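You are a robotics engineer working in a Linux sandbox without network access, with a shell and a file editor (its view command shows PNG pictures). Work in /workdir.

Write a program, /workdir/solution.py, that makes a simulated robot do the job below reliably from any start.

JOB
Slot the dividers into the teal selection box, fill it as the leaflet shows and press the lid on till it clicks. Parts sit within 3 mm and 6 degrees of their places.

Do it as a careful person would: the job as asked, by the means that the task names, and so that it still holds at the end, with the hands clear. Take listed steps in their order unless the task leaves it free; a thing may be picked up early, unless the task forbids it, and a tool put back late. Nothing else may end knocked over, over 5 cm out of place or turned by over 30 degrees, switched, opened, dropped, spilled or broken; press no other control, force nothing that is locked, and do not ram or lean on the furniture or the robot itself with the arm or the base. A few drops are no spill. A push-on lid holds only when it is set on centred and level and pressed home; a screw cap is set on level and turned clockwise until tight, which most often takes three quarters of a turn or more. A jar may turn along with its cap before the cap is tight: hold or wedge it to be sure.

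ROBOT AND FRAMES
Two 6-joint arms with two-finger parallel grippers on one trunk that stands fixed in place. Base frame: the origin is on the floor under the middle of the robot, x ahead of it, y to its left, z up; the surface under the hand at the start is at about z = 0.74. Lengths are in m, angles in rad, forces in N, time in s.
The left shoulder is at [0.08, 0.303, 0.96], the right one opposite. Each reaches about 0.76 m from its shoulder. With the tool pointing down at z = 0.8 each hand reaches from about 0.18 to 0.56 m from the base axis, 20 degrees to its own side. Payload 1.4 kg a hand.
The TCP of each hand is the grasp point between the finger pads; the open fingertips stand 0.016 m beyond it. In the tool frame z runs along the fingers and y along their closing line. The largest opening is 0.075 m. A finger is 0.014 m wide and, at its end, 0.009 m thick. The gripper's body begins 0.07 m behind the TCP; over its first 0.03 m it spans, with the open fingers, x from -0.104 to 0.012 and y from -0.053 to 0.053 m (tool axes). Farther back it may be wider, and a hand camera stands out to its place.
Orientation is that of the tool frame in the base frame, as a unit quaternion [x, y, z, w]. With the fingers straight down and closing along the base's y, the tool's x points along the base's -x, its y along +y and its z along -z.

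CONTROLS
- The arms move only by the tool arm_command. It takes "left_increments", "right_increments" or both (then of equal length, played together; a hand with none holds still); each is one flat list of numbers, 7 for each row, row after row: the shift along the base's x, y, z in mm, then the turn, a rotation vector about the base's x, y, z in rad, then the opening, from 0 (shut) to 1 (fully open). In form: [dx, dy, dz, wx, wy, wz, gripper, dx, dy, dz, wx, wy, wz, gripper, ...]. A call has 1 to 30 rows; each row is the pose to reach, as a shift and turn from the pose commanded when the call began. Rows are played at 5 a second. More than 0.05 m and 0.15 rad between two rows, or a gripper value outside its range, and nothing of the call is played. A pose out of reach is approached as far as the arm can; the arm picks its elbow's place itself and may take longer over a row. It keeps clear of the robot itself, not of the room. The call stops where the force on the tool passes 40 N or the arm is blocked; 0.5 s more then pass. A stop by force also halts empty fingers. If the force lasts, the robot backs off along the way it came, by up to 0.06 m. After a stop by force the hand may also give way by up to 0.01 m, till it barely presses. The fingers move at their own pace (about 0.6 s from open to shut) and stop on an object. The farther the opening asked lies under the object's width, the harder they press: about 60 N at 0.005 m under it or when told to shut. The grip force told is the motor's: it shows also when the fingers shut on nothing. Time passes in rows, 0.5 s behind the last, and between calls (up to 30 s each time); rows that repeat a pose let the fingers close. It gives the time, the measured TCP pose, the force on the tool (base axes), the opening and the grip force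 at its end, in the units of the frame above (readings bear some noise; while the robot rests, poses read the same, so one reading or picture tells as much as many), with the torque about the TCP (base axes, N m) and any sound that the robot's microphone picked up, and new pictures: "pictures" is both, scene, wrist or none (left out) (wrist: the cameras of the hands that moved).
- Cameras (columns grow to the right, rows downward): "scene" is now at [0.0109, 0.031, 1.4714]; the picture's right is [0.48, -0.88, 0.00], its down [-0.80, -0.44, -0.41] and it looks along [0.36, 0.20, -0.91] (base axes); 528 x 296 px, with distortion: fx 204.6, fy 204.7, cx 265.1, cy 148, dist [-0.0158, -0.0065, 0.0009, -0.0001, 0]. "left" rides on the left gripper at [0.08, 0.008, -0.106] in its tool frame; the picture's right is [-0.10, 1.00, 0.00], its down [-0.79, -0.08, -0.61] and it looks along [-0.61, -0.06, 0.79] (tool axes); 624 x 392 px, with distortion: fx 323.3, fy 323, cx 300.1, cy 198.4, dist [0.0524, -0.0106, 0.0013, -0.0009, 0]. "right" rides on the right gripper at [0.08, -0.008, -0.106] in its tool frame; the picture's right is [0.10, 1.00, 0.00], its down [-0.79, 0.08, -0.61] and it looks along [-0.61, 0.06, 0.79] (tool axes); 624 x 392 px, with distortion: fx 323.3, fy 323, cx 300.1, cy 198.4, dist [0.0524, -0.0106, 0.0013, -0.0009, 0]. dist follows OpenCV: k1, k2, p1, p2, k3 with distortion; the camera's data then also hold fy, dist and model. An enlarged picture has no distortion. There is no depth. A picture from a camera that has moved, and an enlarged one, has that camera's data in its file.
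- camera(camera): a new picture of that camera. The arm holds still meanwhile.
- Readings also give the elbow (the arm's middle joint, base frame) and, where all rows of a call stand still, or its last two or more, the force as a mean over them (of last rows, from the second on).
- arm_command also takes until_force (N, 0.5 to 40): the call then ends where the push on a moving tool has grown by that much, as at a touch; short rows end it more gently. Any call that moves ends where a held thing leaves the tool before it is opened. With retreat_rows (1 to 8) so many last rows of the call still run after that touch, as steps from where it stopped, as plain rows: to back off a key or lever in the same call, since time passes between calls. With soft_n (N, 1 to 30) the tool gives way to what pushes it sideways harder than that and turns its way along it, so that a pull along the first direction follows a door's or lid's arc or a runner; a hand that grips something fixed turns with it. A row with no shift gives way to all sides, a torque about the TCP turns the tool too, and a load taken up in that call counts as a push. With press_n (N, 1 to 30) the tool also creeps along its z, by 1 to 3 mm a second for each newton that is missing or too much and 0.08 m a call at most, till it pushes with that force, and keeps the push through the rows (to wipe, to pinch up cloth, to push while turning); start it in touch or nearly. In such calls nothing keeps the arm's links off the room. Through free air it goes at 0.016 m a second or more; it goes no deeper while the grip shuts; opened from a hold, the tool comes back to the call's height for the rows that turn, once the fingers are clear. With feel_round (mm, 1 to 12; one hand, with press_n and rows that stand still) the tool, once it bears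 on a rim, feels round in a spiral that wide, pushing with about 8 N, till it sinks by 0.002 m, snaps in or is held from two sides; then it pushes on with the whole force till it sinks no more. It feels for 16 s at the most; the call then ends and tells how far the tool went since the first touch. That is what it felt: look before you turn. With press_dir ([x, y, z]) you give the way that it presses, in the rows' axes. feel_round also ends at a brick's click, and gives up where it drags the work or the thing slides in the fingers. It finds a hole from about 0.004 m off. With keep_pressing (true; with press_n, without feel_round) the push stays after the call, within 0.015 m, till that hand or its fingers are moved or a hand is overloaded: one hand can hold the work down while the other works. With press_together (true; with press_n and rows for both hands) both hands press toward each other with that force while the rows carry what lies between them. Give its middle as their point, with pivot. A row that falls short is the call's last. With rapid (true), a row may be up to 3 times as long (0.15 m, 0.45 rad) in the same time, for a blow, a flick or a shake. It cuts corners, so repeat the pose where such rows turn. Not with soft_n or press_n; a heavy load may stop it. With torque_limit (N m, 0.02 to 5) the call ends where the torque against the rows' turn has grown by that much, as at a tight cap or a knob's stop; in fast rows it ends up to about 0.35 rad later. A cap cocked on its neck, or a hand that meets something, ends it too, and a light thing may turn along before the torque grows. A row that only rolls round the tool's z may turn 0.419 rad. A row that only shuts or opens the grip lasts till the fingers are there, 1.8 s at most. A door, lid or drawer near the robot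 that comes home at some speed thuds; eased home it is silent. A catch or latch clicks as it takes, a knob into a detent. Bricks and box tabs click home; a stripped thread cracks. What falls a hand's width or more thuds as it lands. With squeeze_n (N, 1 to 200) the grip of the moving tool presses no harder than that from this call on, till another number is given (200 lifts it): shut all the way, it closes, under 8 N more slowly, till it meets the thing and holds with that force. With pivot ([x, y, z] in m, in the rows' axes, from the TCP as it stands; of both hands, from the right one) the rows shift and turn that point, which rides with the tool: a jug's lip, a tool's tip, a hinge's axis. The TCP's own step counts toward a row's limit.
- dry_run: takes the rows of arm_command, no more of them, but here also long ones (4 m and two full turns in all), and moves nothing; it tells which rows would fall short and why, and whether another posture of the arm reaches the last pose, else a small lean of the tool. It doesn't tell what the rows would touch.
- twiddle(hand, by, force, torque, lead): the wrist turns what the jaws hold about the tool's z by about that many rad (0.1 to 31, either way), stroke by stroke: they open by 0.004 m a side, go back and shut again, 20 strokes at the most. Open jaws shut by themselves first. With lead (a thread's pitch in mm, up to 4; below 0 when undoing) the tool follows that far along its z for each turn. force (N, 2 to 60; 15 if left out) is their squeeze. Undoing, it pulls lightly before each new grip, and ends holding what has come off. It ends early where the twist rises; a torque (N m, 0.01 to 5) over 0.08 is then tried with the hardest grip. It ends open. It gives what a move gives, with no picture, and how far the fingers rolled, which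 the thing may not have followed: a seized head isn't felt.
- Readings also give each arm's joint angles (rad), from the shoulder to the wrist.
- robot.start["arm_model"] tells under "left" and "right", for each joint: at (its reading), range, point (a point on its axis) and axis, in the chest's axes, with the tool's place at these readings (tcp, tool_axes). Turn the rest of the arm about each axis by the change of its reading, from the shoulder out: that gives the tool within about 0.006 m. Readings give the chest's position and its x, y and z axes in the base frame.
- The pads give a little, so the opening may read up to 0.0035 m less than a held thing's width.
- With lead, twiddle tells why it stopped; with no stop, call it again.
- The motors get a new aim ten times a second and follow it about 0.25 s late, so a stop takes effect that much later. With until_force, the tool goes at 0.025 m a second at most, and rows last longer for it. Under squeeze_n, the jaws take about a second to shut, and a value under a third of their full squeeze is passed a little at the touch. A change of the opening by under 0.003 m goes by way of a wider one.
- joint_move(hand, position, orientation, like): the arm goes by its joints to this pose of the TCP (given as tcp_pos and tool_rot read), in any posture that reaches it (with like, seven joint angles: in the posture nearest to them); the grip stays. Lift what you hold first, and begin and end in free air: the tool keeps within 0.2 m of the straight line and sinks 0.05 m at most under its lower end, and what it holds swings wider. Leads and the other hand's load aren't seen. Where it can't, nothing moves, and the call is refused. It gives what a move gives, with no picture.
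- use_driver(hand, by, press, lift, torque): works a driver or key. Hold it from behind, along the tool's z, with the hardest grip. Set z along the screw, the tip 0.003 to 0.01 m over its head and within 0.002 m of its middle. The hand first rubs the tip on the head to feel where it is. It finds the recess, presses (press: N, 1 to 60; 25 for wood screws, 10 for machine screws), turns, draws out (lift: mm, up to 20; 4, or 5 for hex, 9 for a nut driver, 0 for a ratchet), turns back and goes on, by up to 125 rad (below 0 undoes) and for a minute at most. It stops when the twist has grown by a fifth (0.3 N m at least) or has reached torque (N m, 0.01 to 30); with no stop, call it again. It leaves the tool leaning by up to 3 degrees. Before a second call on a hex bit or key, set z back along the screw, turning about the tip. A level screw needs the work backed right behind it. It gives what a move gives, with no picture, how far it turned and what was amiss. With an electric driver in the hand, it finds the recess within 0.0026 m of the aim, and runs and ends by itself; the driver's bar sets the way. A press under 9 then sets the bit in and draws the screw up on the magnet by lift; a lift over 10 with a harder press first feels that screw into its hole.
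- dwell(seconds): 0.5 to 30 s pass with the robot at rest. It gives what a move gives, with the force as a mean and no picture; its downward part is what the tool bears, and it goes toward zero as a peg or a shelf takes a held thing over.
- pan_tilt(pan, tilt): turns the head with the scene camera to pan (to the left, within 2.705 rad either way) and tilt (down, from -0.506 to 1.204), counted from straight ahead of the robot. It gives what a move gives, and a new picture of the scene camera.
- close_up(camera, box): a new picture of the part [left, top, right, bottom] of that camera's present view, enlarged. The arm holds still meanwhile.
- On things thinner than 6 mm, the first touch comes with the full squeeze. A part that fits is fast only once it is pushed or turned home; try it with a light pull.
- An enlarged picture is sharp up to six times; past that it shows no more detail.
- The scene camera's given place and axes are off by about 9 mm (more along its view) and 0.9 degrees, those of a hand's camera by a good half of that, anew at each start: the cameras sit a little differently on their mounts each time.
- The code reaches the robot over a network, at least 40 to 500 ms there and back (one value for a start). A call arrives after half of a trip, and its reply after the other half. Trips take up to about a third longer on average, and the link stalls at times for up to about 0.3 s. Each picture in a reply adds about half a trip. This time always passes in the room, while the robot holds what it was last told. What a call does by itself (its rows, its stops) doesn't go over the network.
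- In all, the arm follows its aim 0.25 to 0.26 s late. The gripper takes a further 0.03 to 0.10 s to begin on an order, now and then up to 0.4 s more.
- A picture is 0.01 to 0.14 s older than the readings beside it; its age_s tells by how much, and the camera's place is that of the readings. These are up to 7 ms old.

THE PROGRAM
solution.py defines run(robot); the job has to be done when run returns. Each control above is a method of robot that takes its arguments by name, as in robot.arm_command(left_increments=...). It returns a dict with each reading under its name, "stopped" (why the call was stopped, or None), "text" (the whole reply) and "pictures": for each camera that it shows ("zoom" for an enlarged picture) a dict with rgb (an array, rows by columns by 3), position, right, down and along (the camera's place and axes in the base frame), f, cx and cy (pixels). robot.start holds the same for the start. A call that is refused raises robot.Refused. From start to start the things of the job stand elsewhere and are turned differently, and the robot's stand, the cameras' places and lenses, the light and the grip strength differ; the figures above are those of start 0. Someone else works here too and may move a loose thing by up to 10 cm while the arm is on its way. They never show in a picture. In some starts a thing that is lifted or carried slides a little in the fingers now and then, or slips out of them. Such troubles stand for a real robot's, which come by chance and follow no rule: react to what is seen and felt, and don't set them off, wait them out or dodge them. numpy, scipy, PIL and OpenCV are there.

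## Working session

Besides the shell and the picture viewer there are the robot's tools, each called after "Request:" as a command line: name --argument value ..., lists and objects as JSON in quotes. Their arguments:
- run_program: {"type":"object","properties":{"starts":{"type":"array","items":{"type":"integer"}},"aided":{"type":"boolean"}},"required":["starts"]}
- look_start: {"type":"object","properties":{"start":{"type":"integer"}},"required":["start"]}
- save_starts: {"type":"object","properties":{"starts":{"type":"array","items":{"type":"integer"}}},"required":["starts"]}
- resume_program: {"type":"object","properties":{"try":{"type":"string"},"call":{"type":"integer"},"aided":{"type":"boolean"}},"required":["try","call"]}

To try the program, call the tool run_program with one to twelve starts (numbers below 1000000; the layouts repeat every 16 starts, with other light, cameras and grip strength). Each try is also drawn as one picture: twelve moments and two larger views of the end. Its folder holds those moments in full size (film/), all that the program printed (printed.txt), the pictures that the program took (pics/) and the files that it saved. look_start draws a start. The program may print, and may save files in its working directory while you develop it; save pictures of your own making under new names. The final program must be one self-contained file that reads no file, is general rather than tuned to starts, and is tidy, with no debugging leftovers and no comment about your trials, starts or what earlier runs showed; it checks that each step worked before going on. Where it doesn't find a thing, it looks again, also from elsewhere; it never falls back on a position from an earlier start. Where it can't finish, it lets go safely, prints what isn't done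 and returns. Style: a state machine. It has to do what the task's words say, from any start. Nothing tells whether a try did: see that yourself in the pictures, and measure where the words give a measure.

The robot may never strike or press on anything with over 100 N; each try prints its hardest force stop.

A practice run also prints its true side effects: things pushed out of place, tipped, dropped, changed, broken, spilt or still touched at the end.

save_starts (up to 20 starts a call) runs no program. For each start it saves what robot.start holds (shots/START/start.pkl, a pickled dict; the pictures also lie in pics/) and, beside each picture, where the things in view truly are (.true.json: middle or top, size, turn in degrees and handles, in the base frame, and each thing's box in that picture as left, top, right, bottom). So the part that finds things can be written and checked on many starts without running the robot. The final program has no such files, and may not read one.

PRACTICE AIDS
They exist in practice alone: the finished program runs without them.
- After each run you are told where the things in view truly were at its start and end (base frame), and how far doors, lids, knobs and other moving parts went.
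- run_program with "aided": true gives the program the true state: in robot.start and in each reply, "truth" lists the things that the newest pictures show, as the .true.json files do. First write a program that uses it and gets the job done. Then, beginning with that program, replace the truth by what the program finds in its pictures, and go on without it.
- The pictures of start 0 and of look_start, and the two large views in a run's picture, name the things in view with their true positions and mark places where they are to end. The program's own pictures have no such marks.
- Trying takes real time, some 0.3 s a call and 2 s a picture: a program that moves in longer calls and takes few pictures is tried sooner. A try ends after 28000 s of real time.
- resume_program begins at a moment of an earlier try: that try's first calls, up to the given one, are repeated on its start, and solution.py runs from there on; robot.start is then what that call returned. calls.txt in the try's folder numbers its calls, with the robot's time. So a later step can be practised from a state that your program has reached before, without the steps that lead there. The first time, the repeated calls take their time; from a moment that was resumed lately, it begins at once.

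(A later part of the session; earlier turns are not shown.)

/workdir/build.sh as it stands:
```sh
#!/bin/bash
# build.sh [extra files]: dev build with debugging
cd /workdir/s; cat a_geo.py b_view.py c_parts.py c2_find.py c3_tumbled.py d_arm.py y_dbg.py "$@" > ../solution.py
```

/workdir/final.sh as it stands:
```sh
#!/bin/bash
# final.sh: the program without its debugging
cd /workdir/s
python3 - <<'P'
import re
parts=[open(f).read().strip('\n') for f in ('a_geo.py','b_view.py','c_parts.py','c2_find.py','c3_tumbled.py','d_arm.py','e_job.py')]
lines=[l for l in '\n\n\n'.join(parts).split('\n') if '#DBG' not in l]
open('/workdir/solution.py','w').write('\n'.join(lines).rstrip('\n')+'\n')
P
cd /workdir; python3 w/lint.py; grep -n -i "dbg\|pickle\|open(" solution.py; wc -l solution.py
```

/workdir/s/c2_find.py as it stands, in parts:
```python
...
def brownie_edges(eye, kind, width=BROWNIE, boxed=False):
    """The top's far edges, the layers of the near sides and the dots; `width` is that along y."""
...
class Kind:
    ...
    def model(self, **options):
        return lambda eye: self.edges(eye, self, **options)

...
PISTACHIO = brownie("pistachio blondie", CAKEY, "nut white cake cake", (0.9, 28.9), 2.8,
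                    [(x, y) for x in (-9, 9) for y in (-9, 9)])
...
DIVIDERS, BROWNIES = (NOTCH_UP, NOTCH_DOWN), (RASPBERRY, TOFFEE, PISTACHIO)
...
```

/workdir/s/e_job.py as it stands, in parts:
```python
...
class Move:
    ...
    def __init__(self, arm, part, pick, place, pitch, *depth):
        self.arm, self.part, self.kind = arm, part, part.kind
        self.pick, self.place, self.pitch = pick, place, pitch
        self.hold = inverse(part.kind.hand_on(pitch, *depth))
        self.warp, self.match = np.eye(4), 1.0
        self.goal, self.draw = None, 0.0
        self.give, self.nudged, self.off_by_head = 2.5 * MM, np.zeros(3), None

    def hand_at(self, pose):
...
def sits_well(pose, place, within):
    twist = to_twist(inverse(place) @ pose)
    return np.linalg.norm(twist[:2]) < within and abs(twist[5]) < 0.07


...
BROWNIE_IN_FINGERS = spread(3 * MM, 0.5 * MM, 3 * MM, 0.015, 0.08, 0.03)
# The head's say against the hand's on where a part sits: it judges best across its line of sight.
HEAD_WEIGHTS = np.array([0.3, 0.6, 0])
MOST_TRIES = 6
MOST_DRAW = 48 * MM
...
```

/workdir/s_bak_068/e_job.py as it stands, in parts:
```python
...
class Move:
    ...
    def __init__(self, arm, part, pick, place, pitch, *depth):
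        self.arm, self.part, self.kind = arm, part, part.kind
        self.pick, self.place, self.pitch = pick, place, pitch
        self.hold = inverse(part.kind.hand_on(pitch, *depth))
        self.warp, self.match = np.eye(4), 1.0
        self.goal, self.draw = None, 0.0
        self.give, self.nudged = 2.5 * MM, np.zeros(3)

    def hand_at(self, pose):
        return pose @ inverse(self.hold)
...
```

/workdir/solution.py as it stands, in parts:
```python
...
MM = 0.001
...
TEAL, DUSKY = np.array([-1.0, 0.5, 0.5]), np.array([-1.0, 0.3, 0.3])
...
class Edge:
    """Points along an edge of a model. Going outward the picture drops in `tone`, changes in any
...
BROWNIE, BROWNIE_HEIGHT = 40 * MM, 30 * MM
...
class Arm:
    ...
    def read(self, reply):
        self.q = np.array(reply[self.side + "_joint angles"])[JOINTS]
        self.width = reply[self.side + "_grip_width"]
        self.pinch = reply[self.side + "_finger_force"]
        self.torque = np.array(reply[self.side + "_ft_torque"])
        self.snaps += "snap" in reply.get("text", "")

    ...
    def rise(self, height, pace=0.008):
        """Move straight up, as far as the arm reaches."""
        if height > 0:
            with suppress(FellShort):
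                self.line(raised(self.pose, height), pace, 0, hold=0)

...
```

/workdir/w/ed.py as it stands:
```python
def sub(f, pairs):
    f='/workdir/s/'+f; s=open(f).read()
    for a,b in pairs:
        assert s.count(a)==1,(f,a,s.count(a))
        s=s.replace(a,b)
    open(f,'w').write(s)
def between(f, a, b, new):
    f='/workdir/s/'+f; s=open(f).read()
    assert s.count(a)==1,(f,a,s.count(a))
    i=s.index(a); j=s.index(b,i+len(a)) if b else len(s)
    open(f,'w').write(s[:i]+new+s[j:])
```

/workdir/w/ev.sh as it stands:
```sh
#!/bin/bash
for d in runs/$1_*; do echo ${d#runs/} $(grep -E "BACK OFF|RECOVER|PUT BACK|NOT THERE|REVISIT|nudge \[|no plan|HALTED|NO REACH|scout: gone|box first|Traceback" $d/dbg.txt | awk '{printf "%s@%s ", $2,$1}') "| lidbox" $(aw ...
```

```bash
cd /workdir && grep -n "def brownie_edges" -A18 s/*.py | cut -c1-170; sed -n 826,934p s/e_job.py | cut -c1-170
```

```text
s/c2_find.py:11:def brownie_edges(eye, kind, width=BROWNIE, boxed=False):
s/c2_find.py-12-    """The top's far edges, the layers of the near sides and the dots; `width` is that along y."""
s/c2_find.py-13-    edges = []
s/c2_find.py-14-    for normal in SIDES:
s/c2_find.py-15-        along = np.cross(Z, normal)
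s/c2_find.py-16-        s = np.linspace(-16, 16, 13)[:, None] * MM * along
s/c2_find.py-17-        beyond = eye @ normal - BROWNIE / 2
s/c2_find.py-18-        if beyond > 0.11 * eye[2]:
s/c2_find.py-19-            layers = kind.layers[:1] if boxed else kind.layers
s/c2_find.py-20-            edges += [Edge(normal * BROWNIE / 2 - Z * depth + s, along, -Z) for depth in layers]
s/c2_find.py-21-        elif beyond < 0.025 * eye[2]:
s/c2_find.py-22-            axis = normal * (BROWNIE / 2 - 1.1 * MM) - Z * 1.1 * MM
s/c2_find.py-23-            outward = unit(np.cross(axis - eye, along))
s/c2_find.py-24-            outward *= np.sign(outward @ normal)
s/c2_find.py-25-            edges.append(Edge(axis + outward * 1.1 * MM + s, along, outward, least=1.5))
s/c2_find.py-26-    edges += dot_edges(kind)
s/c2_find.py-27-    for edge in edges:
s/c2_find.py-28-        edge.points = edge.points * [1, width / BROWNIE, 1]
s/c2_find.py-29-    return edges

    # -- states: checking and mending

    def sight_placed(self, view, move, least):
        """The pose of a part that should sit at its place in the box, or None."""
        kind, place = move.kind, move.kind.nearest(self.box @ move.goal.pose, move.place)
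        model = kind.model(boxed=True) if kind in BROWNIES else kind.model()
        expected = inverse(view.pose) @ place
        guesses = [expected]
        if kind in BROWNIES:
            near = steps_to(6 * MM, MM)
            guesses.append(search(view, expected, model, (0, near), (1, near), (5, steps_to(0.28, 0.07))))
        doubt = spread([4 * MM] * 2, 0.3 * MM, [0.003] * 2, 0.1 if kind in BROWNIES else 0.01)
        fit = best_fit(view, model, expected, doubt, guesses, (5, 3, 2, 2))
        dbg("placed", kind.name[:7], move.goal.pose[:2, 3] * 1000, "world", (place[:3, :3] @ fit.shift[:3] * 1000)[:2], "%.1f deg" % np.degrees(fit.shift[5]), "share %.2f
        return view.pose @ fit.T if fit.share > (least if kind in BROWNIES else 0.35) else None

    def inspect(self):
        """See that the part sits in its place, from the hand or else from the head."""
        move, arm, kind = self.move, self.move.arm, self.move.kind
        arm.grip(FULL_OPENING, 3)
        view = arm.look()
        self.placed[move.goal] = move
        self.sight_box(arm, view, lidded=kind is LID)
        seen = self.sight_placed(view, move, 0.6 if self.tries["examine"] else 0.72)
        if seen is None and kind not in BROWNIES:
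            self.park()
            view = self.head_on_box()
            seen = self.sight_placed(view, move, 0.5)
        if seen is not None and move.off_by_head is not None:
            seen = frame((move.off_by_head - (seen - self.place)[:3, 3]) * HEAD_WEIGHTS) @ seen
            dbg("blended", (seen - self.place)[:2, 3] * 1000)  #DBG
        move.off_by_head = None
        if kind is LID:
            missing = seen is None or not sits_well(seen, self.place, 4 * MM)
        else:
            missing = seen is None and self.shows_teal(view, move.goal)
        if missing:
            dbg("NOT THERE")  #DBG
            self.unplace(move.goal)
            return self.survey
        if seen is None and kind in BROWNIES and self.again("examine", 1):
            return self.examine
        within = ((1.3 if move.goal in self.audited else 1.8) + 0.15 * self.tries["nudge"]) * MM
        if kind in BROWNIES and seen is not None and not sits_well(seen, self.place, within) and self.again("nudge", 4):
            move.pick = seen
            return self.nudge
        self.tries.clear()
        return self.choose

    def unplace(self, place):
        del self.placed[place]
        self.audited.discard(place)

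    def examine(self):
        """See from two sides whether a brownie that looks odd sits upright on the floor of its cell."""
        move = self.move
        part = self.sight_tumbled(TUMBLED[move.kind], raised(self.place, 8 * MM), move.goal)
        if part is None or part.pose[2, 2] > 0.96 and np.linalg.norm((part.pose - self.place)[:3, 3]) < 9 * MM:
            return self.revisit
        self.unplace(move.goal)
        self.loose.append(part)
        return self.choose_righting

    def shows_teal(self, view, place):
        """Whether a view is mostly teal where the top of a part belongs."""
        reach = 0.4 * place.kind.size[0]
        tints = view.tints_at(apply(self.box @ place.pose, np.linspace(-reach, reach, 21)[:, None] * X))
        return len(tints) > 0 and np.median(tints[:, 0]) < -0.12

    def nudge(self):
        """Slide a brownie to the middle of its cell with the fingertips on its top. The hand goes
        farther by the give of the fingers and the cake, which is learnt from what the last nudge left."""
        move, arm, kind = self.move, self.move.arm, self.move.kind
        move.hold = inverse(kind.hand_on(move.pitch, 4 * MM))
        if self.busy is not arm:
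            return self.revisit
        way = (self.place - move.pick)[:3, 3] * [1, 1, 0]
        move.give, move.nudged = np.clip(move.give + 0.6 * way @ move.nudged, MM, 6 * MM), unit(way)
        arm.grip(14 * MM, 3)
        for height in (26 * MM, 12 * MM):
            arm.line(move.hand_at(raised(move.pick, height)), 0.004)
        arm.trim(move.hand_at(move.pick), 1.5 * MM)
        arm.line(move.hand_at(move.pick), 0.002, 0)
        dbg("nudge", self.miss(move.pick)[0] * 1000, arm.force)  #DBG
        target = frame(move.nudged * move.give) @ self.place @ inverse(move.pick) @ arm.pose
        arm.trim(target)
        dbg("nudged", to_twist(inverse(target) @ arm.pose) * 1000, arm.force)  #DBG
        arm.rise(0.05)
        return self.inspect

    def audit(self):
        """With the hands away, see from the head that the brownies, or the lid, still sit in their places."""
        self.park()
        view = self.head_on_box()
        for place, move in self.placed.items():
            if place.kind not in DIVIDERS and place not in self.audited:
                self.audited.add(place)
                self.move, seen = move, self.sight_placed(view, move, 0.5)
                if seen is None:
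                    return self.revisit
                if not sits_well(seen, self.place, 2.1 * MM):
                    move.off_by_head = (seen - self.place)[:3, 3]
                    return self.revisit
        return self.choose

    def revisit(self):
        """Bring the hand back over a placed part for a close look."""
        move = self.move
```

```bash
cd /workdir && python3 - <<'P'
import sys
sys.path.insert(0,'w')
from ed import sub
sub('c2_find.py',[('''def brownie_edges(eye, kind, width=BROWNIE, boxed=False):
    """The top's far edges, the layers of the near sides and the dots; `width` is that along y."""
    edges = []
''','''def brownie_edges(eye, kind, width=BROWNIE, boxed=False, by_hue=False):
    """The top's far edges, the layers of the near sides and the dots; `width` is that along y.
    `by_hue` tells a reddish top by its colour from the bright dividers round it."""
    edges, tone = [], -TEAL if by_hue and kind is not PISTACHIO else None
'''),('''            edges.append(Edge(axis + outward * 1.1 * MM + s, along, outward, least=1.5))
''','''            edges.append(Edge(axis + outward * 1.1 * MM + s, along, outward, tone, 1.5))
''')])
sub('e_job.py',[('''        self.give, self.nudged, self.off_by_head = 2.5 * MM, np.zeros(3), None
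''','''        self.give, self.nudged = 2.5 * MM, np.zeros(3)
        self.audits, self.off_by_head = 0, None
'''),('''# The head's say against the hand's on where a part sits: it judges best across its line of sight.
HEAD_WEIGHTS = np.array([0.3, 0.6, 0])
''','''# The head's say against the hand's on where a part sits.
HEAD_WEIGHT = 0.65
'''),('* HEAD_WEIGHTS) @ seen','* HEAD_WEIGHT) @ seen'),
('def sight_placed(self, view, move, least):','def sight_placed(self, view, move, least, **options):'),
('model = kind.model(boxed=True) if kind in BROWNIES else kind.model()','model = kind.model(boxed=True, **options) if kind in BROWNIES else kind.model()'),
('(1.3 if move.goal in self.audited else 1.8)','(1.3 if move.audits else 1.8)'),
('''        arm.rise(0.05)
        return self.inspect
''','''        arm.rise(0.05)
        if move.audits < 3:
            self.audited.discard(move.goal)
        return self.inspect
'''),
('''                self.audited.add(place)
                self.move, seen = move, self.sight_placed(view, move, 0.5)
''','''                self.audited.add(place)
                move.audits += 1
                self.move, seen = move, self.sight_placed(view, move, 0.5, by_hue=True)
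'''),
('if not sits_well(seen, self.place, 2.1 * MM):','if not sits_well(seen, self.place, 1.8 * MM):'),
])
P
./final.sh; diff final_071.py solution.py; ./build.sh e_job.py; python3 -c "import ast;ast.parse(open('solution.py').read())"
```

```text
undefined set()
attrs {'kind.dot_radius', 'self.foods', 'self.layers', 'plan.STEP', 'self.__dict__', 'kind.foods', 'kind.layers', 'kind.leeway', 'self.dots', 'kind.dots', 'self.dot_radius', 'self.STEP'}
unused {'_'}
2165 solution.py
385,387c385,388
< def brownie_edges(eye, kind, width=BROWNIE, boxed=False):
<     """The top's far edges, the layers of the near sides and the dots; `width` is that along y."""
<     edges = []
---
> def brownie_edges(eye, kind, width=BROWNIE, boxed=False, by_hue=False):
>     """The top's far edges, the layers of the near sides and the dots; `width` is that along y.
>     `by_hue` tells a reddish top by its colour from the bright dividers round it."""
>     edges, tone = [], -TEAL if by_hue and kind is not PISTACHIO else None
399c400
<             edges.append(Edge(axis + outward * 1.1 * MM + s, along, outward, least=1.5))
---
>             edges.append(Edge(axis + outward * 1.1 * MM + s, along, outward, tone, 1.5))
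1221c1222,1223
<         self.give, self.nudged, self.off_by_head = 2.5 * MM, np.zeros(3), None
---
>         self.give, self.nudged = 2.5 * MM, np.zeros(3)
>         self.audits, self.off_by_head = 0, None
1393,1394c1395,1396
< # The head's say against the hand's on where a part sits: it judges best across its line of sight.
< HEAD_WEIGHTS = np.array([0.3, 0.6, 0])
---
> # The head's say against the hand's on where a part sits.
> HEAD_WEIGHT = 0.65
1999c2001
<     def sight_placed(self, view, move, least):
---
>     def sight_placed(self, view, move, least, **options):
2002c2004
<         model = kind.model(boxed=True) if kind in BROWNIES else kind.model()
---
>         model = kind.model(boxed=True, **options) if kind in BROWNIES else kind.model()
2025c2027
<             seen = frame((move.off_by_head - (seen - self.place)[:3, 3]) * HEAD_WEIGHTS) @ seen
---
>             seen = frame((move.off_by_head - (seen - self.place)[:3, 3]) * HEAD_WEIGHT) @ seen
2036c2038
<         within = ((1.3 if move.goal in self.audited else 1.8) + 0.15 * self.tries["nudge"]) * MM
---
>         within = ((1.3 if move.audits else 1.8) + 0.15 * self.tries["nudge"]) * MM
2079a2082,2083
>         if move.audits < 3:
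>             self.audited.discard(move.goal)
2089c2093,2094
<                 self.move, seen = move, self.sight_placed(view, move, 0.5)
---
>                 move.audits += 1
>                 self.move, seen = move, self.sight_placed(view, move, 0.5, by_hue=True)
2092c2097
<                 if not sits_well(seen, self.place, 2.1 * MM):
---
>                 if not sits_well(seen, self.place, 1.8 * MM):
```

Request:
run_program --starts '[352,353,354,355,356,357,358,359,360,361]'

```text
start 352: the program ran to its end; ended at 751 s after 503 calls; force stops 0; side effects: none; picture: runs/072_start352/film.png
truly, at the start (base frame, m): 
truly, at the end (base frame, m): cream divider middle [0.316, 0.085, 0.761], turned -90.0 degrees; cream divider middle [0.263, 0.085, 0.761], turned -90.0 degrees; cream divider middle [0.29, 0.111, 0.761], turned 0.0 degrees; cream divider middle [0.289, 0.058, 0.761], turned -180.0 degrees; raspberry brownie middle [0.288, 0.085, 0.765], turned 0.0 degrees; toffee brownie middle [0.29, 0.137, 0.765], turned -180.0 degrees; toffee brownie middle [0.34, 0.085, 0.765], turned -90.0 degrees; toffee brownie middle [0.236, 0.085, 0.765], turned -90.0 degrees; toffee brownie middle [0.29, 0.033, 0.765], turned -90.0 degrees; pistachio blondie middle [0.237, 0.033, 0.765], turned -90.0 degrees; pistachio blondie middle [0.236, 0.139, 0.765], turned -90.0 degrees; pistachio blondie middle [0.341, 0.137, 0.765], turned -90.0 degrees; pistachio blondie middle [0.34, 0.032, 0.765], turned -90.0 degrees; clear lid middle [0.289, 0.085, 0.793], turned 0.0 degrees; orange tip cover middle [0.309, 0.61, 0.761], turned -90.0 degrees; pink tip cover middle [0.246, 0.61, 0.761], turned -90.0 degrees
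The box is filled and its lid is on.

start 353: the program ran to its end; ended at 797 s after 474 calls; force stops 0; side effects: none; picture: runs/072_start353/film.png
truly, at the start (base frame, m): cream divider middle [0.285, -0.28, 0.759], turned -89.0 degrees; cream divider middle [0.318, -0.279, 0.759], turned -89.0 degrees; cream divider middle [0.351, -0.279, 0.759], turned -89.0 degrees; cream divider middle [0.384, -0.278, 0.759], turned -89.0 degrees; raspberry brownie middle [0.369, 0.183, 0.759], turned -102.0 degrees; toffee brownie middle [0.407, 0.32, 0.759], turned -109.0 degrees; toffee brownie middle [0.474, 0.29, 0.759], turned -138.0 degrees; toffee brownie middle [0.553, 0.28, 0.759], turned -107.0 degrees; toffee brownie middle [0.535, 0.212, 0.759], turned -102.0 degrees; pistachio blondie middle [0.388, 0.252, 0.759], turned -109.0 degrees; pistachio blondie middle [0.461, 0.232, 0.759], turned -104.0 degrees; pistachio blondie middle [0.443, 0.163, 0.759], turned -107.0 degrees; pistachio blondie middle [0.516, 0.143, 0.759], turned -102.0 degrees; clear lid middle [0.52, -0.245, 0.756], turned -165.0 degrees; teal selection box middle [0.39, -0.015, 0.765], turned -90.0 degrees; divider rack middle [0.335, -0.279, 0.748], turned -89.0 degrees
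truly, at the end (base frame, m): cream divider middle [0.363, -0.015, 0.761], turned -90.0 degrees; cream divider middle [0.416, -0.015, 0.761], turned -90.0 degrees; cream divider middle [0.389, -0.041, 0.761], turned 0.0 degrees; cream divider middle [0.389, 0.011, 0.761], turned 0.0 degrees; raspberry brownie middle [0.389, -0.016, 0.765], turned -90.0 degrees; toffee brownie middle [0.336, -0.016, 0.765], turned -90.0 degrees; toffee brownie middle [0.389, -0.068, 0.765], turned 180.0 degrees; toffee brownie middle [0.39, 0.036, 0.765], turned -90.0 degrees; toffee brownie middle [0.442, -0.015, 0.765], turned -90.0 degrees; pistachio blondie middle [0.337, 0.037, 0.765], turned -90.0 degrees; pistachio blondie middle [0.442, 0.037, 0.765], turned -90.0 degrees; pistachio blondie middle [0.338, -0.068, 0.765], turned -90.0 degrees; pistachio blondie middle [0.442, -0.068, 0.765], turned -90.0 degrees; clear lid middle [0.389, -0.015, 0.793], turned -179.0 degrees; pink tip cover middle [0.346, 0.51, 0.761], turned -90.0 degrees; orange tip cover middle [0.409, 0.51, 0.761], turned -90.0 degrees
The box is filled and its lid is on.

start 354: the program ran to its end; ended at 768 s after 484 calls; force stops 0; side effects: none; picture: runs/072_start354/film.png
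truly, at the start (base frame, m): cream divider middle [0.233, -0.203, 0.759], turned -77.0 degrees; cream divider middle [0.266, -0.195, 0.759], turned -77.0 degrees; cream divider middle [0.298, -0.188, 0.759], turned -77.0 degrees; cream divider middle [0.33, -0.18, 0.759], turned -77.0 degrees; raspberry brownie middle [0.301, 0.283, 0.759], turned 165.0 degrees; toffee brownie middle [0.344, 0.434, 0.759], turned -114.0 degrees; toffee brownie middle [0.415, 0.408, 0.759], turned -109.0 degrees; toffee brownie middle [0.487, 0.381, 0.759], turned -112.0 degrees; toffee brownie middle [0.462, 0.315, 0.759], turned -107.0 degrees; pistachio blondie middle [0.307, 0.356, 0.759], turned -74.0 degrees; pistachio blondie middle [0.396, 0.353, 0.759], turned 171.0 degrees; pistachio blondie middle [0.366, 0.274, 0.759], turned -112.0 degrees; pistachio blondie middle [0.438, 0.248, 0.759], turned -107.0 degrees; clear lid middle [0.463, -0.215, 0.756], turned 5.0 degrees; teal selection box middle [0.34, 0.035, 0.765], turned -90.0 degrees; brownie tray middle [0.391, 0.341, 0.745], turned -110.0 degrees
truly, at the end (base frame, m): cream divider middle [0.314, 0.036, 0.761], turned 90.0 degrees; cream divider middle [0.368, 0.036, 0.761], turned -90.0 degrees; cream divider middle [0.341, 0.009, 0.761], turned 0.0 degrees; cream divider middle [0.341, 0.062, 0.761], turned 0.0 degrees; raspberry brownie middle [0.34, 0.034, 0.765], turned -180.0 degrees; toffee brownie middle [0.289, 0.036, 0.765], turned -90.0 degrees; toffee brownie middle [0.341, 0.088, 0.765], turned 90.0 degrees; toffee brownie middle [0.392, 0.035, 0.765], turned -90.0 degrees; toffee brownie middle [0.341, -0.016, 0.765], turned -90.0 degrees; pistachio blondie middle [0.288, 0.088, 0.765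], turned -90.0 degrees; pistachio blondie middle [0.393, 0.088, 0.765], turned -180.0 degrees; pistachio blondie middle [0.288, -0.016, 0.765], turned -90.0 degrees; pistachio blondie middle [0.391, -0.016, 0.765], turned -90.0 degrees; clear lid middle [0.341, 0.036, 0.793], turned 0.0 degrees; pink tip cover middle [0.296, 0.56, 0.761], turned -90.0 degrees; orange tip cover middle [0.359, 0.56, 0.761], turned -90.0 degrees
The box is filled and its lid is on.

start 355: the program ran to its end; ended at 1159 s after 655 calls; force stops 0; side effects: none; picture: runs/072_start355/film.png
truly, at the start (base frame, m): 
truly, at the end (base frame, m): cream divider middle [0.314, -0.015, 0.761], turned -89.0 degrees; cream divider middle [0.366, -0.015, 0.761], turned -90.0 degrees; cream divider middle [0.34, -0.041, 0.761], turned 1.0 degrees; cream divider middle [0.34, 0.012, 0.761], turned 1.0 degrees; raspberry brownie middle [0.34, -0.015, 0.765], turned 90.0 degrees; toffee brownie middle [0.341, -0.068, 0.765], turned -90.0 degrees; toffee brownie middle [0.34, 0.038, 0.765], turned 180.0 degrees; toffee brownie middle [0.391, -0.014, 0.765], turned -89.0 degrees; toffee brownie middle [0.289, -0.014, 0.765], turned 0.0 degrees; pistachio blondie middle [0.392, -0.067, 0.765], turned -89.0 degrees; pistachio blondie middle [0.288, -0.068, 0.765], turned -89.0 degrees; pistachio blondie middle [0.392, 0.038, 0.765], turned -180.0 degrees; pistachio blondie middle [0.288, 0.037, 0.765], turned 0.0 degrees; clear lid middle [0.34, -0.015, 0.793], turned -89.0 degrees; pink tip cover middle [0.296, 0.51, 0.761], turned -90.0 degrees; orange tip cover middle [0.359, 0.51, 0.761], turned -90.0 degrees
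The box is filled and its lid is on.

start 356: the program ran to its end; ended at 743 s after 481 calls; force stops 0; side effects: none; picture: runs/072_start356/film.png
truly, at the start (base frame, m): cream divider middle [0.302, -0.12, 0.759], turned -96.0 degrees; cream divider middle [0.334, -0.124, 0.759], turned -96.0 degrees; cream divider middle [0.367, -0.127, 0.759], turned -96.0 degrees; cream divider middle [0.4, -0.13, 0.759], turned -96.0 degrees; raspberry brownie middle [0.385, 0.324, 0.759], turned 85.0 degrees; toffee brownie middle [0.34, 0.46, 0.759], turned 152.0 degrees; toffee brownie middle [0.421, 0.482, 0.759], turned -84.0 degrees; toffee brownie middle [0.507, 0.471, 0.759], turned -86.0 degrees; toffee brownie middle [0.515, 0.4, 0.759], turned -81.0 degrees; pistachio blondie middle [0.363, 0.385, 0.759], turned -88.0 degrees; pistachio blondie middle [0.442, 0.419, 0.759], turned -22.0 degrees; pistachio blondie middle [0.446, 0.322, 0.759], turned -86.0 degrees; pistachio blondie middle [0.522, 0.33, 0.759], turned -81.0 degrees; clear lid middle [0.551, -0.167, 0.756], turned -96.0 degrees; brownie tray middle [0.439, 0.393, 0.745], turned -84.0 degrees; divider rack middle [0.351, -0.125, 0.748], turned -96.0 degrees
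truly, at the end (base frame, m): cream divider middle [0.416, 0.086, 0.761], turned -90.0 degrees; cream divider middle [0.363, 0.086, 0.761], turned -90.0 degrees; cream divider middle [0.39, 0.112, 0.761], turned 180.0 degrees; cream divider middle [0.39, 0.06, 0.761], turned 180.0 degrees; raspberry brownie middle [0.39, 0.087, 0.765], turned 90.0 degrees; toffee brownie middle [0.442, 0.085, 0.765], turned -180.0 degrees; toffee brownie middle [0.337, 0.086, 0.765], turned -90.0 degrees; toffee brownie middle [0.39, 0.138, 0.765], turned -90.0 degrees; toffee brownie middle [0.389, 0.034, 0.765], turned -90.0 degrees; pistachio blondie middle [0.339, 0.034, 0.765], turned -90.0 degrees; pistachio blondie middle [0.337, 0.138, 0.765], turned 0.0 degrees; pistachio blondie middle [0.441, 0.033, 0.765], turned -90.0 degrees; pistachio blondie middle [0.442, 0.137, 0.765], turned -90.0 degrees; clear lid middle [0.39, 0.086, 0.793], turned 0.0 degrees; pink tip cover middle [0.346, 0.61, 0.761], turned -90.0 degrees; orange tip cover middle [0.409, 0.61, 0.761], turned -90.0 degrees
The box is filled and its lid is on.

start 357: the program ran to its end; ended at 886 s after 524 calls; force stops 0; side effects: none; picture: runs/072_start357/film.png
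truly, at the start (base frame, m): cream divider middle [0.289, -0.148, 0.759], turned -91.0 degrees; cream divider middle [0.322, -0.149, 0.759], turned -91.0 degrees; cream divider middle [0.355, -0.149, 0.759], turned -91.0 degrees; cream divider middle [0.388, -0.15, 0.759], turned -91.0 degrees; raspberry brownie middle [0.339, 0.28, 0.759], turned -81.0 degrees; toffee brownie middle [0.324, 0.422, 0.759], turned -88.0 degrees; toffee brownie middle [0.399, 0.43, 0.759], turned -83.0 degrees; toffee brownie middle [0.475, 0.438, 0.759], turned -86.0 degrees; toffee brownie middle [0.482, 0.367, 0.759], turned -81.0 degrees; pistachio blondie middle [0.345, 0.351, 0.759], turned 169.0 degrees; pistachio blondie middle [0.407, 0.359, 0.759], turned -83.0 degrees; pistachio blondie middle [0.414, 0.288, 0.759], turned -86.0 degrees; pistachio blondie middle [0.49, 0.296, 0.759], turned -81.0 degrees; clear lid middle [0.537, -0.149, 0.756], turned -159.0 degrees; teal selection box middle [0.39, 0.085, 0.765], turned -90.0 degrees; pink tip cover middle [0.346, 0.61, 0.761], turned -90.0 degrees
truly, at the end (base frame, m): cream divider middle [0.417, 0.086, 0.761], turned -90.0 degrees; cream divider middle [0.364, 0.086, 0.761], turned -90.0 degrees; cream divider middle [0.39, 0.059, 0.761], turned 180.0 degrees; cream divider middle [0.391, 0.112, 0.761], turned 180.0 degrees; raspberry brownie middle [0.389, 0.086, 0.765], turned -90.0 degrees; toffee brownie middle [0.442, 0.086, 0.765], turned -90.0 degrees; toffee brownie middle [0.337, 0.086, 0.765], turned -90.0 degrees; toffee brownie middle [0.389, 0.137, 0.765], turned -90.0 degrees; toffee brownie middle [0.39, 0.034, 0.765], turned -90.0 degrees; pistachio blondie middle [0.338, 0.136, 0.765],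 turned -180.0 degrees; pistachio blondie middle [0.442, 0.137, 0.765], turned -90.0 degrees; pistachio blondie middle [0.442, 0.034, 0.765], turned -90.0 degrees; pistachio blondie middle [0.338, 0.033, 0.765], turned -90.0 degrees; clear lid middle [0.39, 0.086, 0.793], turned -90.0 degrees; pink tip cover middle [0.346, 0.61, 0.761], turned -90.0 degrees; brownie tray middle [0.407, 0.359, 0.745], turned -84.0 degrees
The box is filled and its lid is on.

start 358: the program ran to its end; ended at 990 s after 666 calls; force stops 0; side effects: none; picture: runs/072_start358/film.png
truly, at the start (base frame, m): cream divider middle [0.309, -0.319, 0.759], turned -85.0 degrees; cream divider middle [0.341, -0.316, 0.759], turned -85.0 degrees; cream divider middle [0.374, -0.313, 0.759], turned -85.0 degrees; cream divider middle [0.407, -0.31, 0.759], turned -85.0 degrees; raspberry brownie middle [0.374, 0.093, 0.759], turned -65.0 degrees; toffee brownie middle [0.32, 0.225, 0.759], turned -72.0 degrees; toffee brownie middle [0.391, 0.254, 0.759], turned -67.0 degrees; toffee brownie middle [0.461, 0.282, 0.759], turned -70.0 degrees; toffee brownie middle [0.507, 0.221, 0.759], turned 102.0 degrees; pistachio blondie middle [0.347, 0.159, 0.759], turned -72.0 degrees; pistachio blondie middle [0.418, 0.188, 0.759], turned -67.0 degrees; pistachio blondie middle [0.444, 0.122, 0.759], turned -70.0 degrees; pistachio blondie middle [0.515, 0.151, 0.759], turned -65.0 degrees; clear lid middle [0.525, -0.36, 0.756], turned -90.0 degrees; brownie tray middle [0.418, 0.188, 0.745], turned -68.0 degrees; divider rack middle [0.358, -0.314, 0.748], turned -85.0 degrees
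truly, at the end (base frame, m): cream divider middle [0.365, -0.114, 0.761], turned -90.0 degrees; cream divider middle [0.417, -0.114, 0.761], turned -90.0 degrees; cream divider middle [0.391, -0.141, 0.761], turned 0.0 degrees; cream divider middle [0.391, -0.088, 0.761], turned 0.0 degrees; raspberry brownie middle [0.389, -0.113, 0.765], turned -90.0 degrees; toffee brownie middle [0.339, -0.114, 0.765], turned -90.0 degrees; toffee brownie middle [0.444, -0.115, 0.765], turned -90.0 degrees; toffee brownie middle [0.391, -0.062, 0.765], turned -180.0 degrees; toffee brownie middle [0.39, -0.166, 0.765], turned 90.0 degrees; pistachio blondie middle [0.444, -0.165, 0.765], turned -90.0 degrees; pistachio blondie middle [0.339, -0.062, 0.765], turned -90.0 degrees; pistachio blondie middle [0.338, -0.166, 0.765], turned -91.0 degrees; pistachio blondie middle [0.442, -0.062, 0.765], turned -90.0 degrees; clear lid middle [0.391, -0.114, 0.793], turned -90.0 degrees; pink tip cover middle [0.346, 0.41, 0.761], turned -90.0 degrees; white screw ring middle [0.346, 0.47, 0.753], turned -90.0 degrees
The box is filled and its lid is on.

start 359: the program ran to its end; ended at 921 s after 581 calls; force stops 0; side effects: none; picture: runs/072_start359/film.png
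truly, at the start (base frame, m): 
truly, at the end (base frame, m): cream divider middle [0.314, -0.116, 0.761], turned -90.0 degrees; cream divider middle [0.367, -0.116, 0.761], turned -89.0 degrees; cream divider middle [0.341, -0.142, 0.761], turned -180.0 degrees; cream divider middle [0.34, -0.089, 0.761], turned -180.0 degrees; raspberry brownie middle [0.339, -0.116, 0.765], turned -90.0 degrees; toffee brownie middle [0.392, -0.116, 0.765], turned -90.0 degrees; toffee brownie middle [0.34, -0.063, 0.765], turned -90.0 degrees; toffee brownie middle [0.341, -0.168, 0.765], turned 180.0 degrees; toffee brownie middle [0.288, -0.115, 0.765], turned 0.0 degrees; pistachio blondie middle [0.288, -0.166, 0.765], turned -90.0 degrees; pistachio blondie middle [0.288, -0.064, 0.765], turned 180.0 degrees; pistachio blondie middle [0.392, -0.169, 0.765], turned -90.0 degrees; pistachio blondie middle [0.392, -0.064, 0.765], turned -90.0 degrees; clear lid middle [0.34, -0.116, 0.793], turned -90.0 degrees; pink tip cover middle [0.296, 0.41, 0.761], turned -90.0 degrees; white screw ring middle [0.296, 0.47, 0.753], turned -90.0 degrees
The box is filled and its lid is on.

start 360: the program ran to its end; ended at 873 s after 548 calls; force stops 0; side effects: none; picture: runs/072_start360/film.png
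truly, at the start (base frame, m): cream divider middle [0.209, -0.256, 0.759], turned -89.0 degrees; cream divider middle [0.242, -0.255, 0.759], turned -89.0 degrees; cream divider middle [0.275, -0.255, 0.759], turned -89.0 degrees; cream divider middle [0.308, -0.254, 0.759], turned -89.0 degrees; raspberry brownie middle [0.325, 0.152, 0.759], turned -92.0 degrees; toffee brownie middle [0.349, 0.277, 0.759], turned 94.0 degrees; toffee brownie middle [0.413, 0.287, 0.759], turned -94.0 degrees; toffee brownie middle [0.504, 0.29, 0.759], turned 147.0 degrees; toffee brownie middle [0.483, 0.21, 0.759], turned -92.0 degrees; pistachio blondie middle [0.308, 0.219, 0.759], turned 3.0 degrees; pistachio blondie middle [0.407, 0.216, 0.759], turned -94.0 degrees; pistachio blondie middle [0.409, 0.131, 0.759], turned 13.0 degrees; pistachio blondie middle [0.477, 0.139, 0.759], turned -92.0 degrees; clear lid middle [0.461, -0.258, 0.756], turned -86.0 degrees; pink tip cover middle [0.246, 0.51, 0.761], turned -90.0 degrees; orange tip cover middle [0.309, 0.51, 0.761], turned -90.0 degrees
truly, at the end (base frame, m): cream divider middle [0.263, -0.015, 0.761], turned 90.0 degrees; cream divider middle [0.315, -0.015, 0.761], turned -90.0 degrees; cream divider middle [0.289, -0.041, 0.761], turned 0.0 degrees; cream divider middle [0.289, 0.012, 0.761], turned 0.0 degrees; raspberry brownie middle [0.289, -0.015, 0.765], turned -90.0 degrees; toffee brownie middle [0.289, 0.038, 0.765], turned 90.0 degrees; toffee brownie middle [0.342, -0.015, 0.765], turned -90.0 degrees; toffee brownie middle [0.237, -0.015, 0.765], turned 90.0 degrees; toffee brownie middle [0.289, -0.066, 0.765], turned -90.0 degrees; pistachio blondie middle [0.236, -0.068, 0.765], turned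 0.0 degrees; pistachio blondie middle [0.237, 0.039, 0.765], turned -91.0 degrees; pistachio blondie middle [0.342, 0.037, 0.765], turned 0.0 degrees; pistachio blondie middle [0.341, -0.068, 0.765], turned -90.0 degrees; clear lid middle [0.289, -0.014, 0.793], turned -90.0 degrees; orange tip cover middle [0.309, 0.51, 0.761], turned -90.0 degrees; pink tip cover middle [0.246, 0.51, 0.761], turned -90.0 degrees
The box is filled and its lid is on.

start 361: the program ran to its end; ended at 693 s after 461 calls; force stops 0; side effects: none; picture: runs/072_start361/film.png
truly, at the start (base frame, m): 
truly, at the end (base frame, m): cream divider middle [0.416, -0.015, 0.761], turned -90.0 degrees; cream divider middle [0.363, -0.016, 0.761], turned -90.0 degrees; cream divider middle [0.389, 0.01, 0.761], turned -180.0 degrees; cream divider middle [0.389, -0.042, 0.761], turned -180.0 degrees; raspberry brownie middle [0.389, -0.015, 0.765], turned -90.0 degrees; toffee brownie middle [0.338, -0.015, 0.765], turned -90.0 degrees; toffee brownie middle [0.442, -0.016, 0.765], turned -90.0 degrees; toffee brownie middle [0.39, 0.037, 0.765], turned -180.0 degrees; toffee brownie middle [0.39, -0.068, 0.765], turned -90.0 degrees; pistachio blondie middle [0.337, 0.037, 0.765], turned -90.0 degrees; pistachio blondie middle [0.443, 0.037, 0.765], turned -90.0 degrees; pistachio blondie middle [0.337, -0.067, 0.765], turned -180.0 degrees; pistachio blondie middle [0.442, -0.067, 0.765], turned -90.0 degrees; clear lid middle [0.39, -0.016, 0.793], turned -90.0 degrees; pink tip cover middle [0.346, 0.51, 0.761], turned -90.0 degrees; orange tip cover middle [0.409, 0.51, 0.761], turned -90.0 degrees
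The box is filled and its lid is on.
```

```bash
cd /workdir && w/ev.sh 072 | cut -c1-260; python3 - <<'P'
import re,glob,numpy as np
for d in sorted(glob.glob('runs/072_start*')):
    st=None; last={}; n=0
    for ln in open(d+'/dbg.txt'):
        m=re.match(r'\d+ -- (\w+)',ln)
        if m: st=m[1]; n+=st=='audit'
        m=re.match(r'(\d+) placed (rasp|toff|pist)\w* +\[(.*?)\] world \[(.*?)\].*share ([\d.]+)',ln)
        if m and st=='audit': last.setdefault(m[3],[]).append((round(float(np.linalg.norm(np.array(m[4].split(),float))),1),float(m[5])))
    print(d[5:],'audits',n,'worst last',max(v[-1][0] for v in last.values()),'least share',min(x[1] for v in last.values() for x in v),[[x[0] for x in v] for v in last.values() if len(v)>1 or v[0][0]>1.8])
P
./final.sh
```

```text
072_start352 | lidbox 0.53 0.58 0.90 0.60
072_start353 nudge@191 nudge@315 REVISIT@421 nudge@428 | lidbox 0.96 0.96 0.95 0.95
072_start354 | lidbox 1.00 1.00 1.00 0.99
072_start355 nudge@253 REVISIT@497 nudge@505 nudge@518 RECOVER@567 RECOVER@587 RECOVER@606 PUT@610 | lidbox 0.93 0.97 0.97 0.95 0.92 0.99 0.97 0.96 0.99 0.97 0.92 0.99 0.93 0.92
072_start356 RECOVER@244 nudge@320 | lidbox 0.87 0.87 0.89 0.99
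072_start357 RECOVER@105 nudge@262 REVISIT@324 REVISIT@471 nudge@479 | lidbox 0.86 0.81 0.84 0.85 0.85
072_start358 nudge@195 nudge@248 nudge@339 BACK@348 scout:@363 nudge@445 nudge@457 nudge@470 nudge@513 REVISIT@605 nudge@612 nudge@623 | lidbox 0.99 0.99 0.98
072_start359 RECOVER@223 RECOVER@234 nudge@432 REVISIT@503 nudge@514 nudge@527 nudge@538 | lidbox 1.00 0.99 0.96 0.96
072_start360 nudge@239 nudge@254 HALTED@270 RECOVER@270 nudge@342 nudge@500 | lidbox 0.59 0.67 0.67 0.48
072_start361 | lidbox 0.89 0.97 1.00 1.00
072_start352 audits 2 worst last 1.7 least share 0.8 []
072_start353 audits 3 worst last 1.3 least share 0.93 [[2.0, 0.9]]
072_start354 audits 2 worst last 1.5 least share 0.99 []
072_start355 audits 3 worst last 1.6 least share 0.92 [[1.8, 0.6]]
072_start356 audits 2 worst last 1.7 least share 0.86 []
072_start357 audits 3 worst last 1.7 least share 0.89 [[2.6, 0.6]]
072_start358 audits 3 worst last 1.7 least share 0.75 [[2.1, 1.5]]
072_start359 audits 3 worst last 1.8 least share 0.74 [[2.9, 0.2]]
072_start360 audits 2 worst last 1.3 least share 0.82 []
072_start361 audits 2 worst last 1.2 least share 0.92 []
undefined set()
attrs {'self.__dict__', 'self.STEP', 'self.dot_radius', 'self.dots', 'kind.dot_radius', 'kind.dots', 'self.layers', 'self.foods', 'kind.foods', 'kind.layers', 'plan.STEP', 'kind.leeway'}
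unused {'_'}
2165 solution.py
```

```bash
cd /workdir && awk '$1>=545 && $1<=660' runs/072_start355/dbg.txt | grep -v "box r\|box l\|  align" | cut -c1-150 | head -90; echo ......; awk '$1>=262 && $1<=285' runs/072_start360/dbg.txt | cut -c1-170 | head -30
```

```text
545 follow right [ 0.   0.   0.  -0.7  0.   1.6] leads [[-4, -41, -16, -16, -20, -15], [7, 23, 15, 21, 22, 16]]
545 trim [-0.2 -0.5  0.6]
546 seek held [-0.   0.  -0.  -0.6 -1.1  0. ] share 1.00 n 22 w 26.0
546 trim [-0.3 -1.3 -0. ]
547 follow right [ 0.   0.   0.  -4.2 -1.9 -1. ] leads [[-4, -41, -16, -16, -20, -15], [7, 23, 15, 24, 23, 16]]
547 trim [-0.5 -1.2 -1. ]
548 follow right [-2.   0.   0.  -4.2 -2.   0. ] leads [[-4, -41, -16, -16, -20, -15], [7, 23, 15, 27, 25, 16]]
548 trim [-1.1 -0.6  1. ]
549 follow right [ 0.   0.   0.   4.8 -4.2  0. ] leads [[-4, -41, -16, -16, -17, -15], [7, 23, 15, 24, 25, 16]]
549 trim [1.  0.4 1.1]
550 follow right [ 0.  -1.   2.  -6.9 -1.1  0. ] leads [[-4, -41, -16, -11, -17, -15], [7, 23, 15, 24, 25, 16]]
550 trim [-0.2 -0.9  1. ]
551 seek held [-0.   0.  -0.  -0.8 -1.   0. ] share 1.00 n 22 w 26.0
551 trim [ 0.8 -1.3 -0.1]
552 follow right [0.  1.  0.  2.3 4.3 0. ] leads [[-4, -41, -16, -11, -17, -15], [7, 23, 15, 22, 22, 16]]
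552 trim [-0.   0.6 -0.1]
553 follow right [ 0.  -1.   0.  -2.3 -1.3  0. ] leads [[-4, -41, -16, -9, -16, -15], [7, 23, 15, 22, 22, 16]]
553 trim [-0.3 -0.4 -0.1]
554 seek held [ 0.   0.  -0.  -0.6 -0.8  0. ] share 1.00 n 22 w 26.0
554 -- press_lid
555 follow right [-0.5 -4.1  4.8  8.5 -0.9 -0.8] leads [[-4, -41, -16, -12, -16, -15], [7, 24, 13, 22, 22, 16]]
556 seek held [-0.1 -0.   0.1 -1.1 -0.9 -0. ] share 1.00 n 22 w 26.0
556 lid near [-2.1  2.3 10.5  5.   5.2  0.6]
556 trim [ 2.3  2.1 -0.6]
557 follow right [ 2.  -2.  -1.   9.   1.9  2. ] leads [[-4, -41, -16, -18, -16, -15], [7, 24, 13, 22, 21, 16]]
557 trim [ 1.8  1.1 -0.7]
558 follow right [ 2.   0.   0.   6.2 -0.7  0. ] leads [[-4, -41, -16, -23, -16, -15], [7, 24, 13, 22, 21, 16]]
558 trim [ 1.9  0.7 -2.7]
559 follow right [ 0.   0.   0.   2.3 -3.6 -1.3] leads [[-4, -41, -16, -24, -16, -15], [7, 24, 13, 22, 24, 17]]
559 trim [ 1.1  0.1 -1.8]
560 follow right [ 0.   0.   0.   3.  -3.9  0. ] leads [[-4, -41, -16, -26, -16, -15], [7, 24, 13, 22, 27, 17]]
560 trim [1.1 0.1 0.2]
561 follow right [ 0.   0.   0.   3.  -3.9 -2. ] leads [[-4, -41, -16, -28, -16, -15], [7, 24, 13, 22, 29, 17]]
561 trim [ 1.1  0.1 -1.8]
562 follow right [ 0.   0.   0.   3.  -1.9  0. ] leads [[-4, -41, -16, -30, -16, -15], [7, 24, 13, 22, 31, 17]]
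562 lid trimmed [-0.4  0.9 11.5 -9.3  4.2 -0.2]
563 follow right [ -1.  -10.4  -3.   14.7  -5.4  -7.3] leads [[-4, -41, -16, -30, -16, -15], [7, 24, 13, 22, 31, 17]]
564 pressed [-1.1  0.9  1.   0.9 -4.2  4.2] [-2.3 -1.3 25.2] False
565 pressed [-1.3  0.8  0.2  0.2 -3.6  4.3] [-1.4 -0.7 29.7] False
566 pressed [-1.5  0.6  0.2 -1.4 -2.3  3.3] [-0.8 -0.4 30.3] False
567 pressed [-1.1  0.3  0.2 -2.6 -3.8  3.3] [-1.7 -0.6 31.4] False
567 -- recover
567 RECOVER 26.0 [331.6 -15.8 809.1]
571 follow right [ 0.4 -4.3  7.3 -2.4  2.  -3.6] leads [[-4, -41, -16, -30, -16, -15], [7, 24, 13, 22, 31, 17]]
571 -- carry
572 seek held [ 1.1  0.1 -0.8  2.1 -4.9 -0. ] share 1.00 n 21 w 26.0
572 -- show_lid
573 follow right [ -1.7 -15.7  26.4 -14.    6.9   3.8] leads [[-4, -37, -24, -30, -16, -15], [7, 24, 13, 26, 29, 16]]
574 seek held [-0.1  0.   0.   0.  -1.9 -0. ] share 0.86 n 18 w 26.0
574 square lid -1.0 deg, 47.5
574 -- align
575 follow right [ 1.1  6.4 -3.7 -4.8 -1.4  2.3] leads [[-4, -37, -24, -28, -15, -17], [7, 20, 16, 26, 29, 16]]
576 seek held [ 0.1  0.  -0.1 -1.2 -2.7  0. ] share 1.00 n 21 w 26.0
576 trim [-1.3 -0.2  6.5]
577 follow right [ 0.  -1.  -1.  -0.4  1.4  1.5] leads [[-4, -37, -24, -28, -16, -18], [7, 20, 16, 27, 29, 16]]
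577 trim [-0.8 -0.4  2.6]
578 follow right [ 0.   0.   0.  -3.2  2.1  2.2] leads [[-4, -37, -24, -28, -17, -19], [7, 20, 16, 29, 29, 16]]
578 trim [-0.8 -0.4  2.6]
579 follow right [ 0.   0.   0.   0.8 -2.9  2.2] leads [[-4, -37, -24, -28, -15, -21], [7, 20, 16, 28, 29, 16]]
579 trim [ 0.5 -0.2  2.7]
580 seek held [-0.   0.   0.  -0.9 -2.1 -0. ] share 1.00 n 21 w 26.0
580 -- press_lid
581 follow right [ 1.5 -5.9  4.2 -4.1  4.4  1.4] leads [[-4, -37, -24, -26, -15, -21], [6, 22, 14, 28, 27, 16]]
582 seek held [-0.1  0.   0.1 -1.3 -2.2 -0. ] share 1.00 n 21 w 26.0
582 lid near [ 0.2 -0.3 10.8 -8.9 -4.1 -1. ]
582 trim [-0.3 -0.2  1. ]
582 lid trimmed [ 0.2 -0.3 10.8 -8.9 -4.1 -1. ]
583 follow right [-1.2 -4.7 -2.1 11.9  0.9  0. ] leads [[-4, -37, -24, -26, -15, -21], [6, 22, 14, 28, 27, 16]]
584 pressed [-1.7  0.7 -0.6 -3.3  5.3 -3.1] [-1.3 -1.8 25.1] False
585 pressed [-2.   0.4 -2.8 -3.7  9.5 -5.1] [-3.9 -4.8 30. ] False
586 pressed [-2.6  0.8 -4.7 -0.5 13.4 -5.1] [-2.6 -4.9 30.7] False
587 pressed [-2.2  0.5 -3.6 -2.4 11.1 -5.1] [-1.  -2.9 30.2] False
587 -- recover
587 RECOVER 26.3 [331.2 -17.7 806.2]
591 follow right [-5.4 -4.   9.8 -4.6 -0.  -5.4] leads [[-4, -37, -24, -26, -15, -21], [6, 22, 14, 28, 27, 16]]
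591 -- carry
592 seek held [ 0.6  0.  -0.6  0.6 -3.   0. ] share 1.00 n 21 w 26.0
592 -- show_lid
593 follow right [ 0.1  4.2 -4.5  5.2 -0.4 -0.9] leads [[-4, -38, -23, -26, -15, -21], [6, 22, 14, 27, 27, 16]]
594 seek held [-0.2  0.   0.3 -1.  -2.5 -0. ] share 1.00 n 21 w 26.0
594 square lid -0.5 deg, 52.2
594 -- align
595 follow right [ 0.1  0.8 -4.5 -2.3  2.5 -1.7] leads [[-4, -38, -23, -25, -15, -20], [6, 21, 17, 27, 27, 16]]
596 seek held [ 0.1  0.  -0.2 -1.6 -2.8  0. ] share 1.00 n 21 w 26.0
596 trim [-1.  -1.1 -1.4]
597 follow right [-2.  -2.   0.   0.2  2.   0. ] leads [[-4, -38, -23, -25, -15, -20], [6, 21, 17, 27, 27, 16]]
597 trim [-1.2  0.3  0.6]
598 follow right [ 0.   0.   0.   2.9 -0.1  0. ] leads [[-4, -38, -23, -25, -15, -20], [6, 21, 17, 24, 27, 16]]
598 trim [0.3 0.6 0.9]
599 seek held [-0.1  0.   0.1 -1.6 -2.   0. ] share 1.00 n 21 w 26.0
......
262 follow left [ 5.1  0.8  5.4 -5.2 12.5  0.1] leads [[-7, -30, -24, -22, -23, -13], [3, 24, 13, 27, 22, 12]]
263 aim [-0.1  1.7 -0.5  2.2 -6.5 10.2] share 1.00 s 0.9
263   miss [-0.4  1.1 -1.   7.3  5.9 -6.2]
263 -- grasp
264 follow left [-1.7 -0.3  1.1  0.3 -1.   1.1] leads [[-7, -30, -24, -22, -23, -13], [3, 24, 12, 27, 22, 12]]
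264 trim [ 0.4 -0.4 -2.8]
265 last look [-0.1  0.4  0.3  0.1 -0.8  0.8] share 1.00
266 clasp 40.0/2.2
267 clasp 36.5/0.8
268 clasp 36.5/1.2
268 grasp off [ 0.4  0.   0.3  0.  -1.8 -0. ] width 36.5 1.2
269 seek held [  0.1  -0.2  -0.3   1.4 -20.3  -4.9] share 0.97 n 59 w 36.5
270   ! stopped in row 9 (left hand): the held thing left the tool; the commanded pose is now the measured one ['stopped in row 9 (left hand): the held thing left the too
270 HALTED in grasp stopped in row 9 (left hand): the held thing left the tool; the commanded pose is now the measured one
270 -- recover
270 RECOVER 30.900000000000002 [407.8 278.1 834.4]
275 follow left [-1.3  6.2 -6.6  2.4  0.   0.7] leads [[-7, -30, -24, -22, -23, -13], [3, 24, 12, 27, 22, 12]]
275 -- survey
276 follow left [-1.5  0.  -1.5 -0.5  0.   0.5] leads [[-7, -30, -24, -22, -23, -13], [3, 24, 12, 27, 22, 12]]
277 follow left [ -8.8 -13.3  -8.4   6.1  -7.5  -7.3] leads [[-5, -26, -21, -22, -20, -11], [3, 24, 12, 25, 22, 12]]
285 confirm [284.5 -24.5 773.5] [287.4 -24.9 774.6] share 0.84 n 71
285 confirm [238.  490.  773.5] [246.7 488.6 773.6] share 0.36 n 26
285 confirm [346.  268.  773.5] [345.4 268.4 773.2] share 0.97 n 95
285 confirm [410.5 277.  773.5] [409.7 277.4 773.7] share 0.99 n 97
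285 confirm [500.5 278.5 773.5] [501.  278.9 773.2] share 0.96 n 94
285 confirm [611.5  80.5 773.5] [604.1  72.7 773.8] share 0.59 n 58
285 confirm [284.5 -77.  773.5] [284.7 -76.9 773.8] share 1.00 n 72
285 confirm [ 251.5 -231.5  773.5] [ 245.4 -233.   774.2] share 0.54 n 53
285 confirm [ 253.  -272.   773.5] [ 243.7 -281.5  773.7] share 0.38 n 27
285 confirm [ 256.  -251.   773.5] [ 252.7 -245.   773.4] share 0.49 n 48
```

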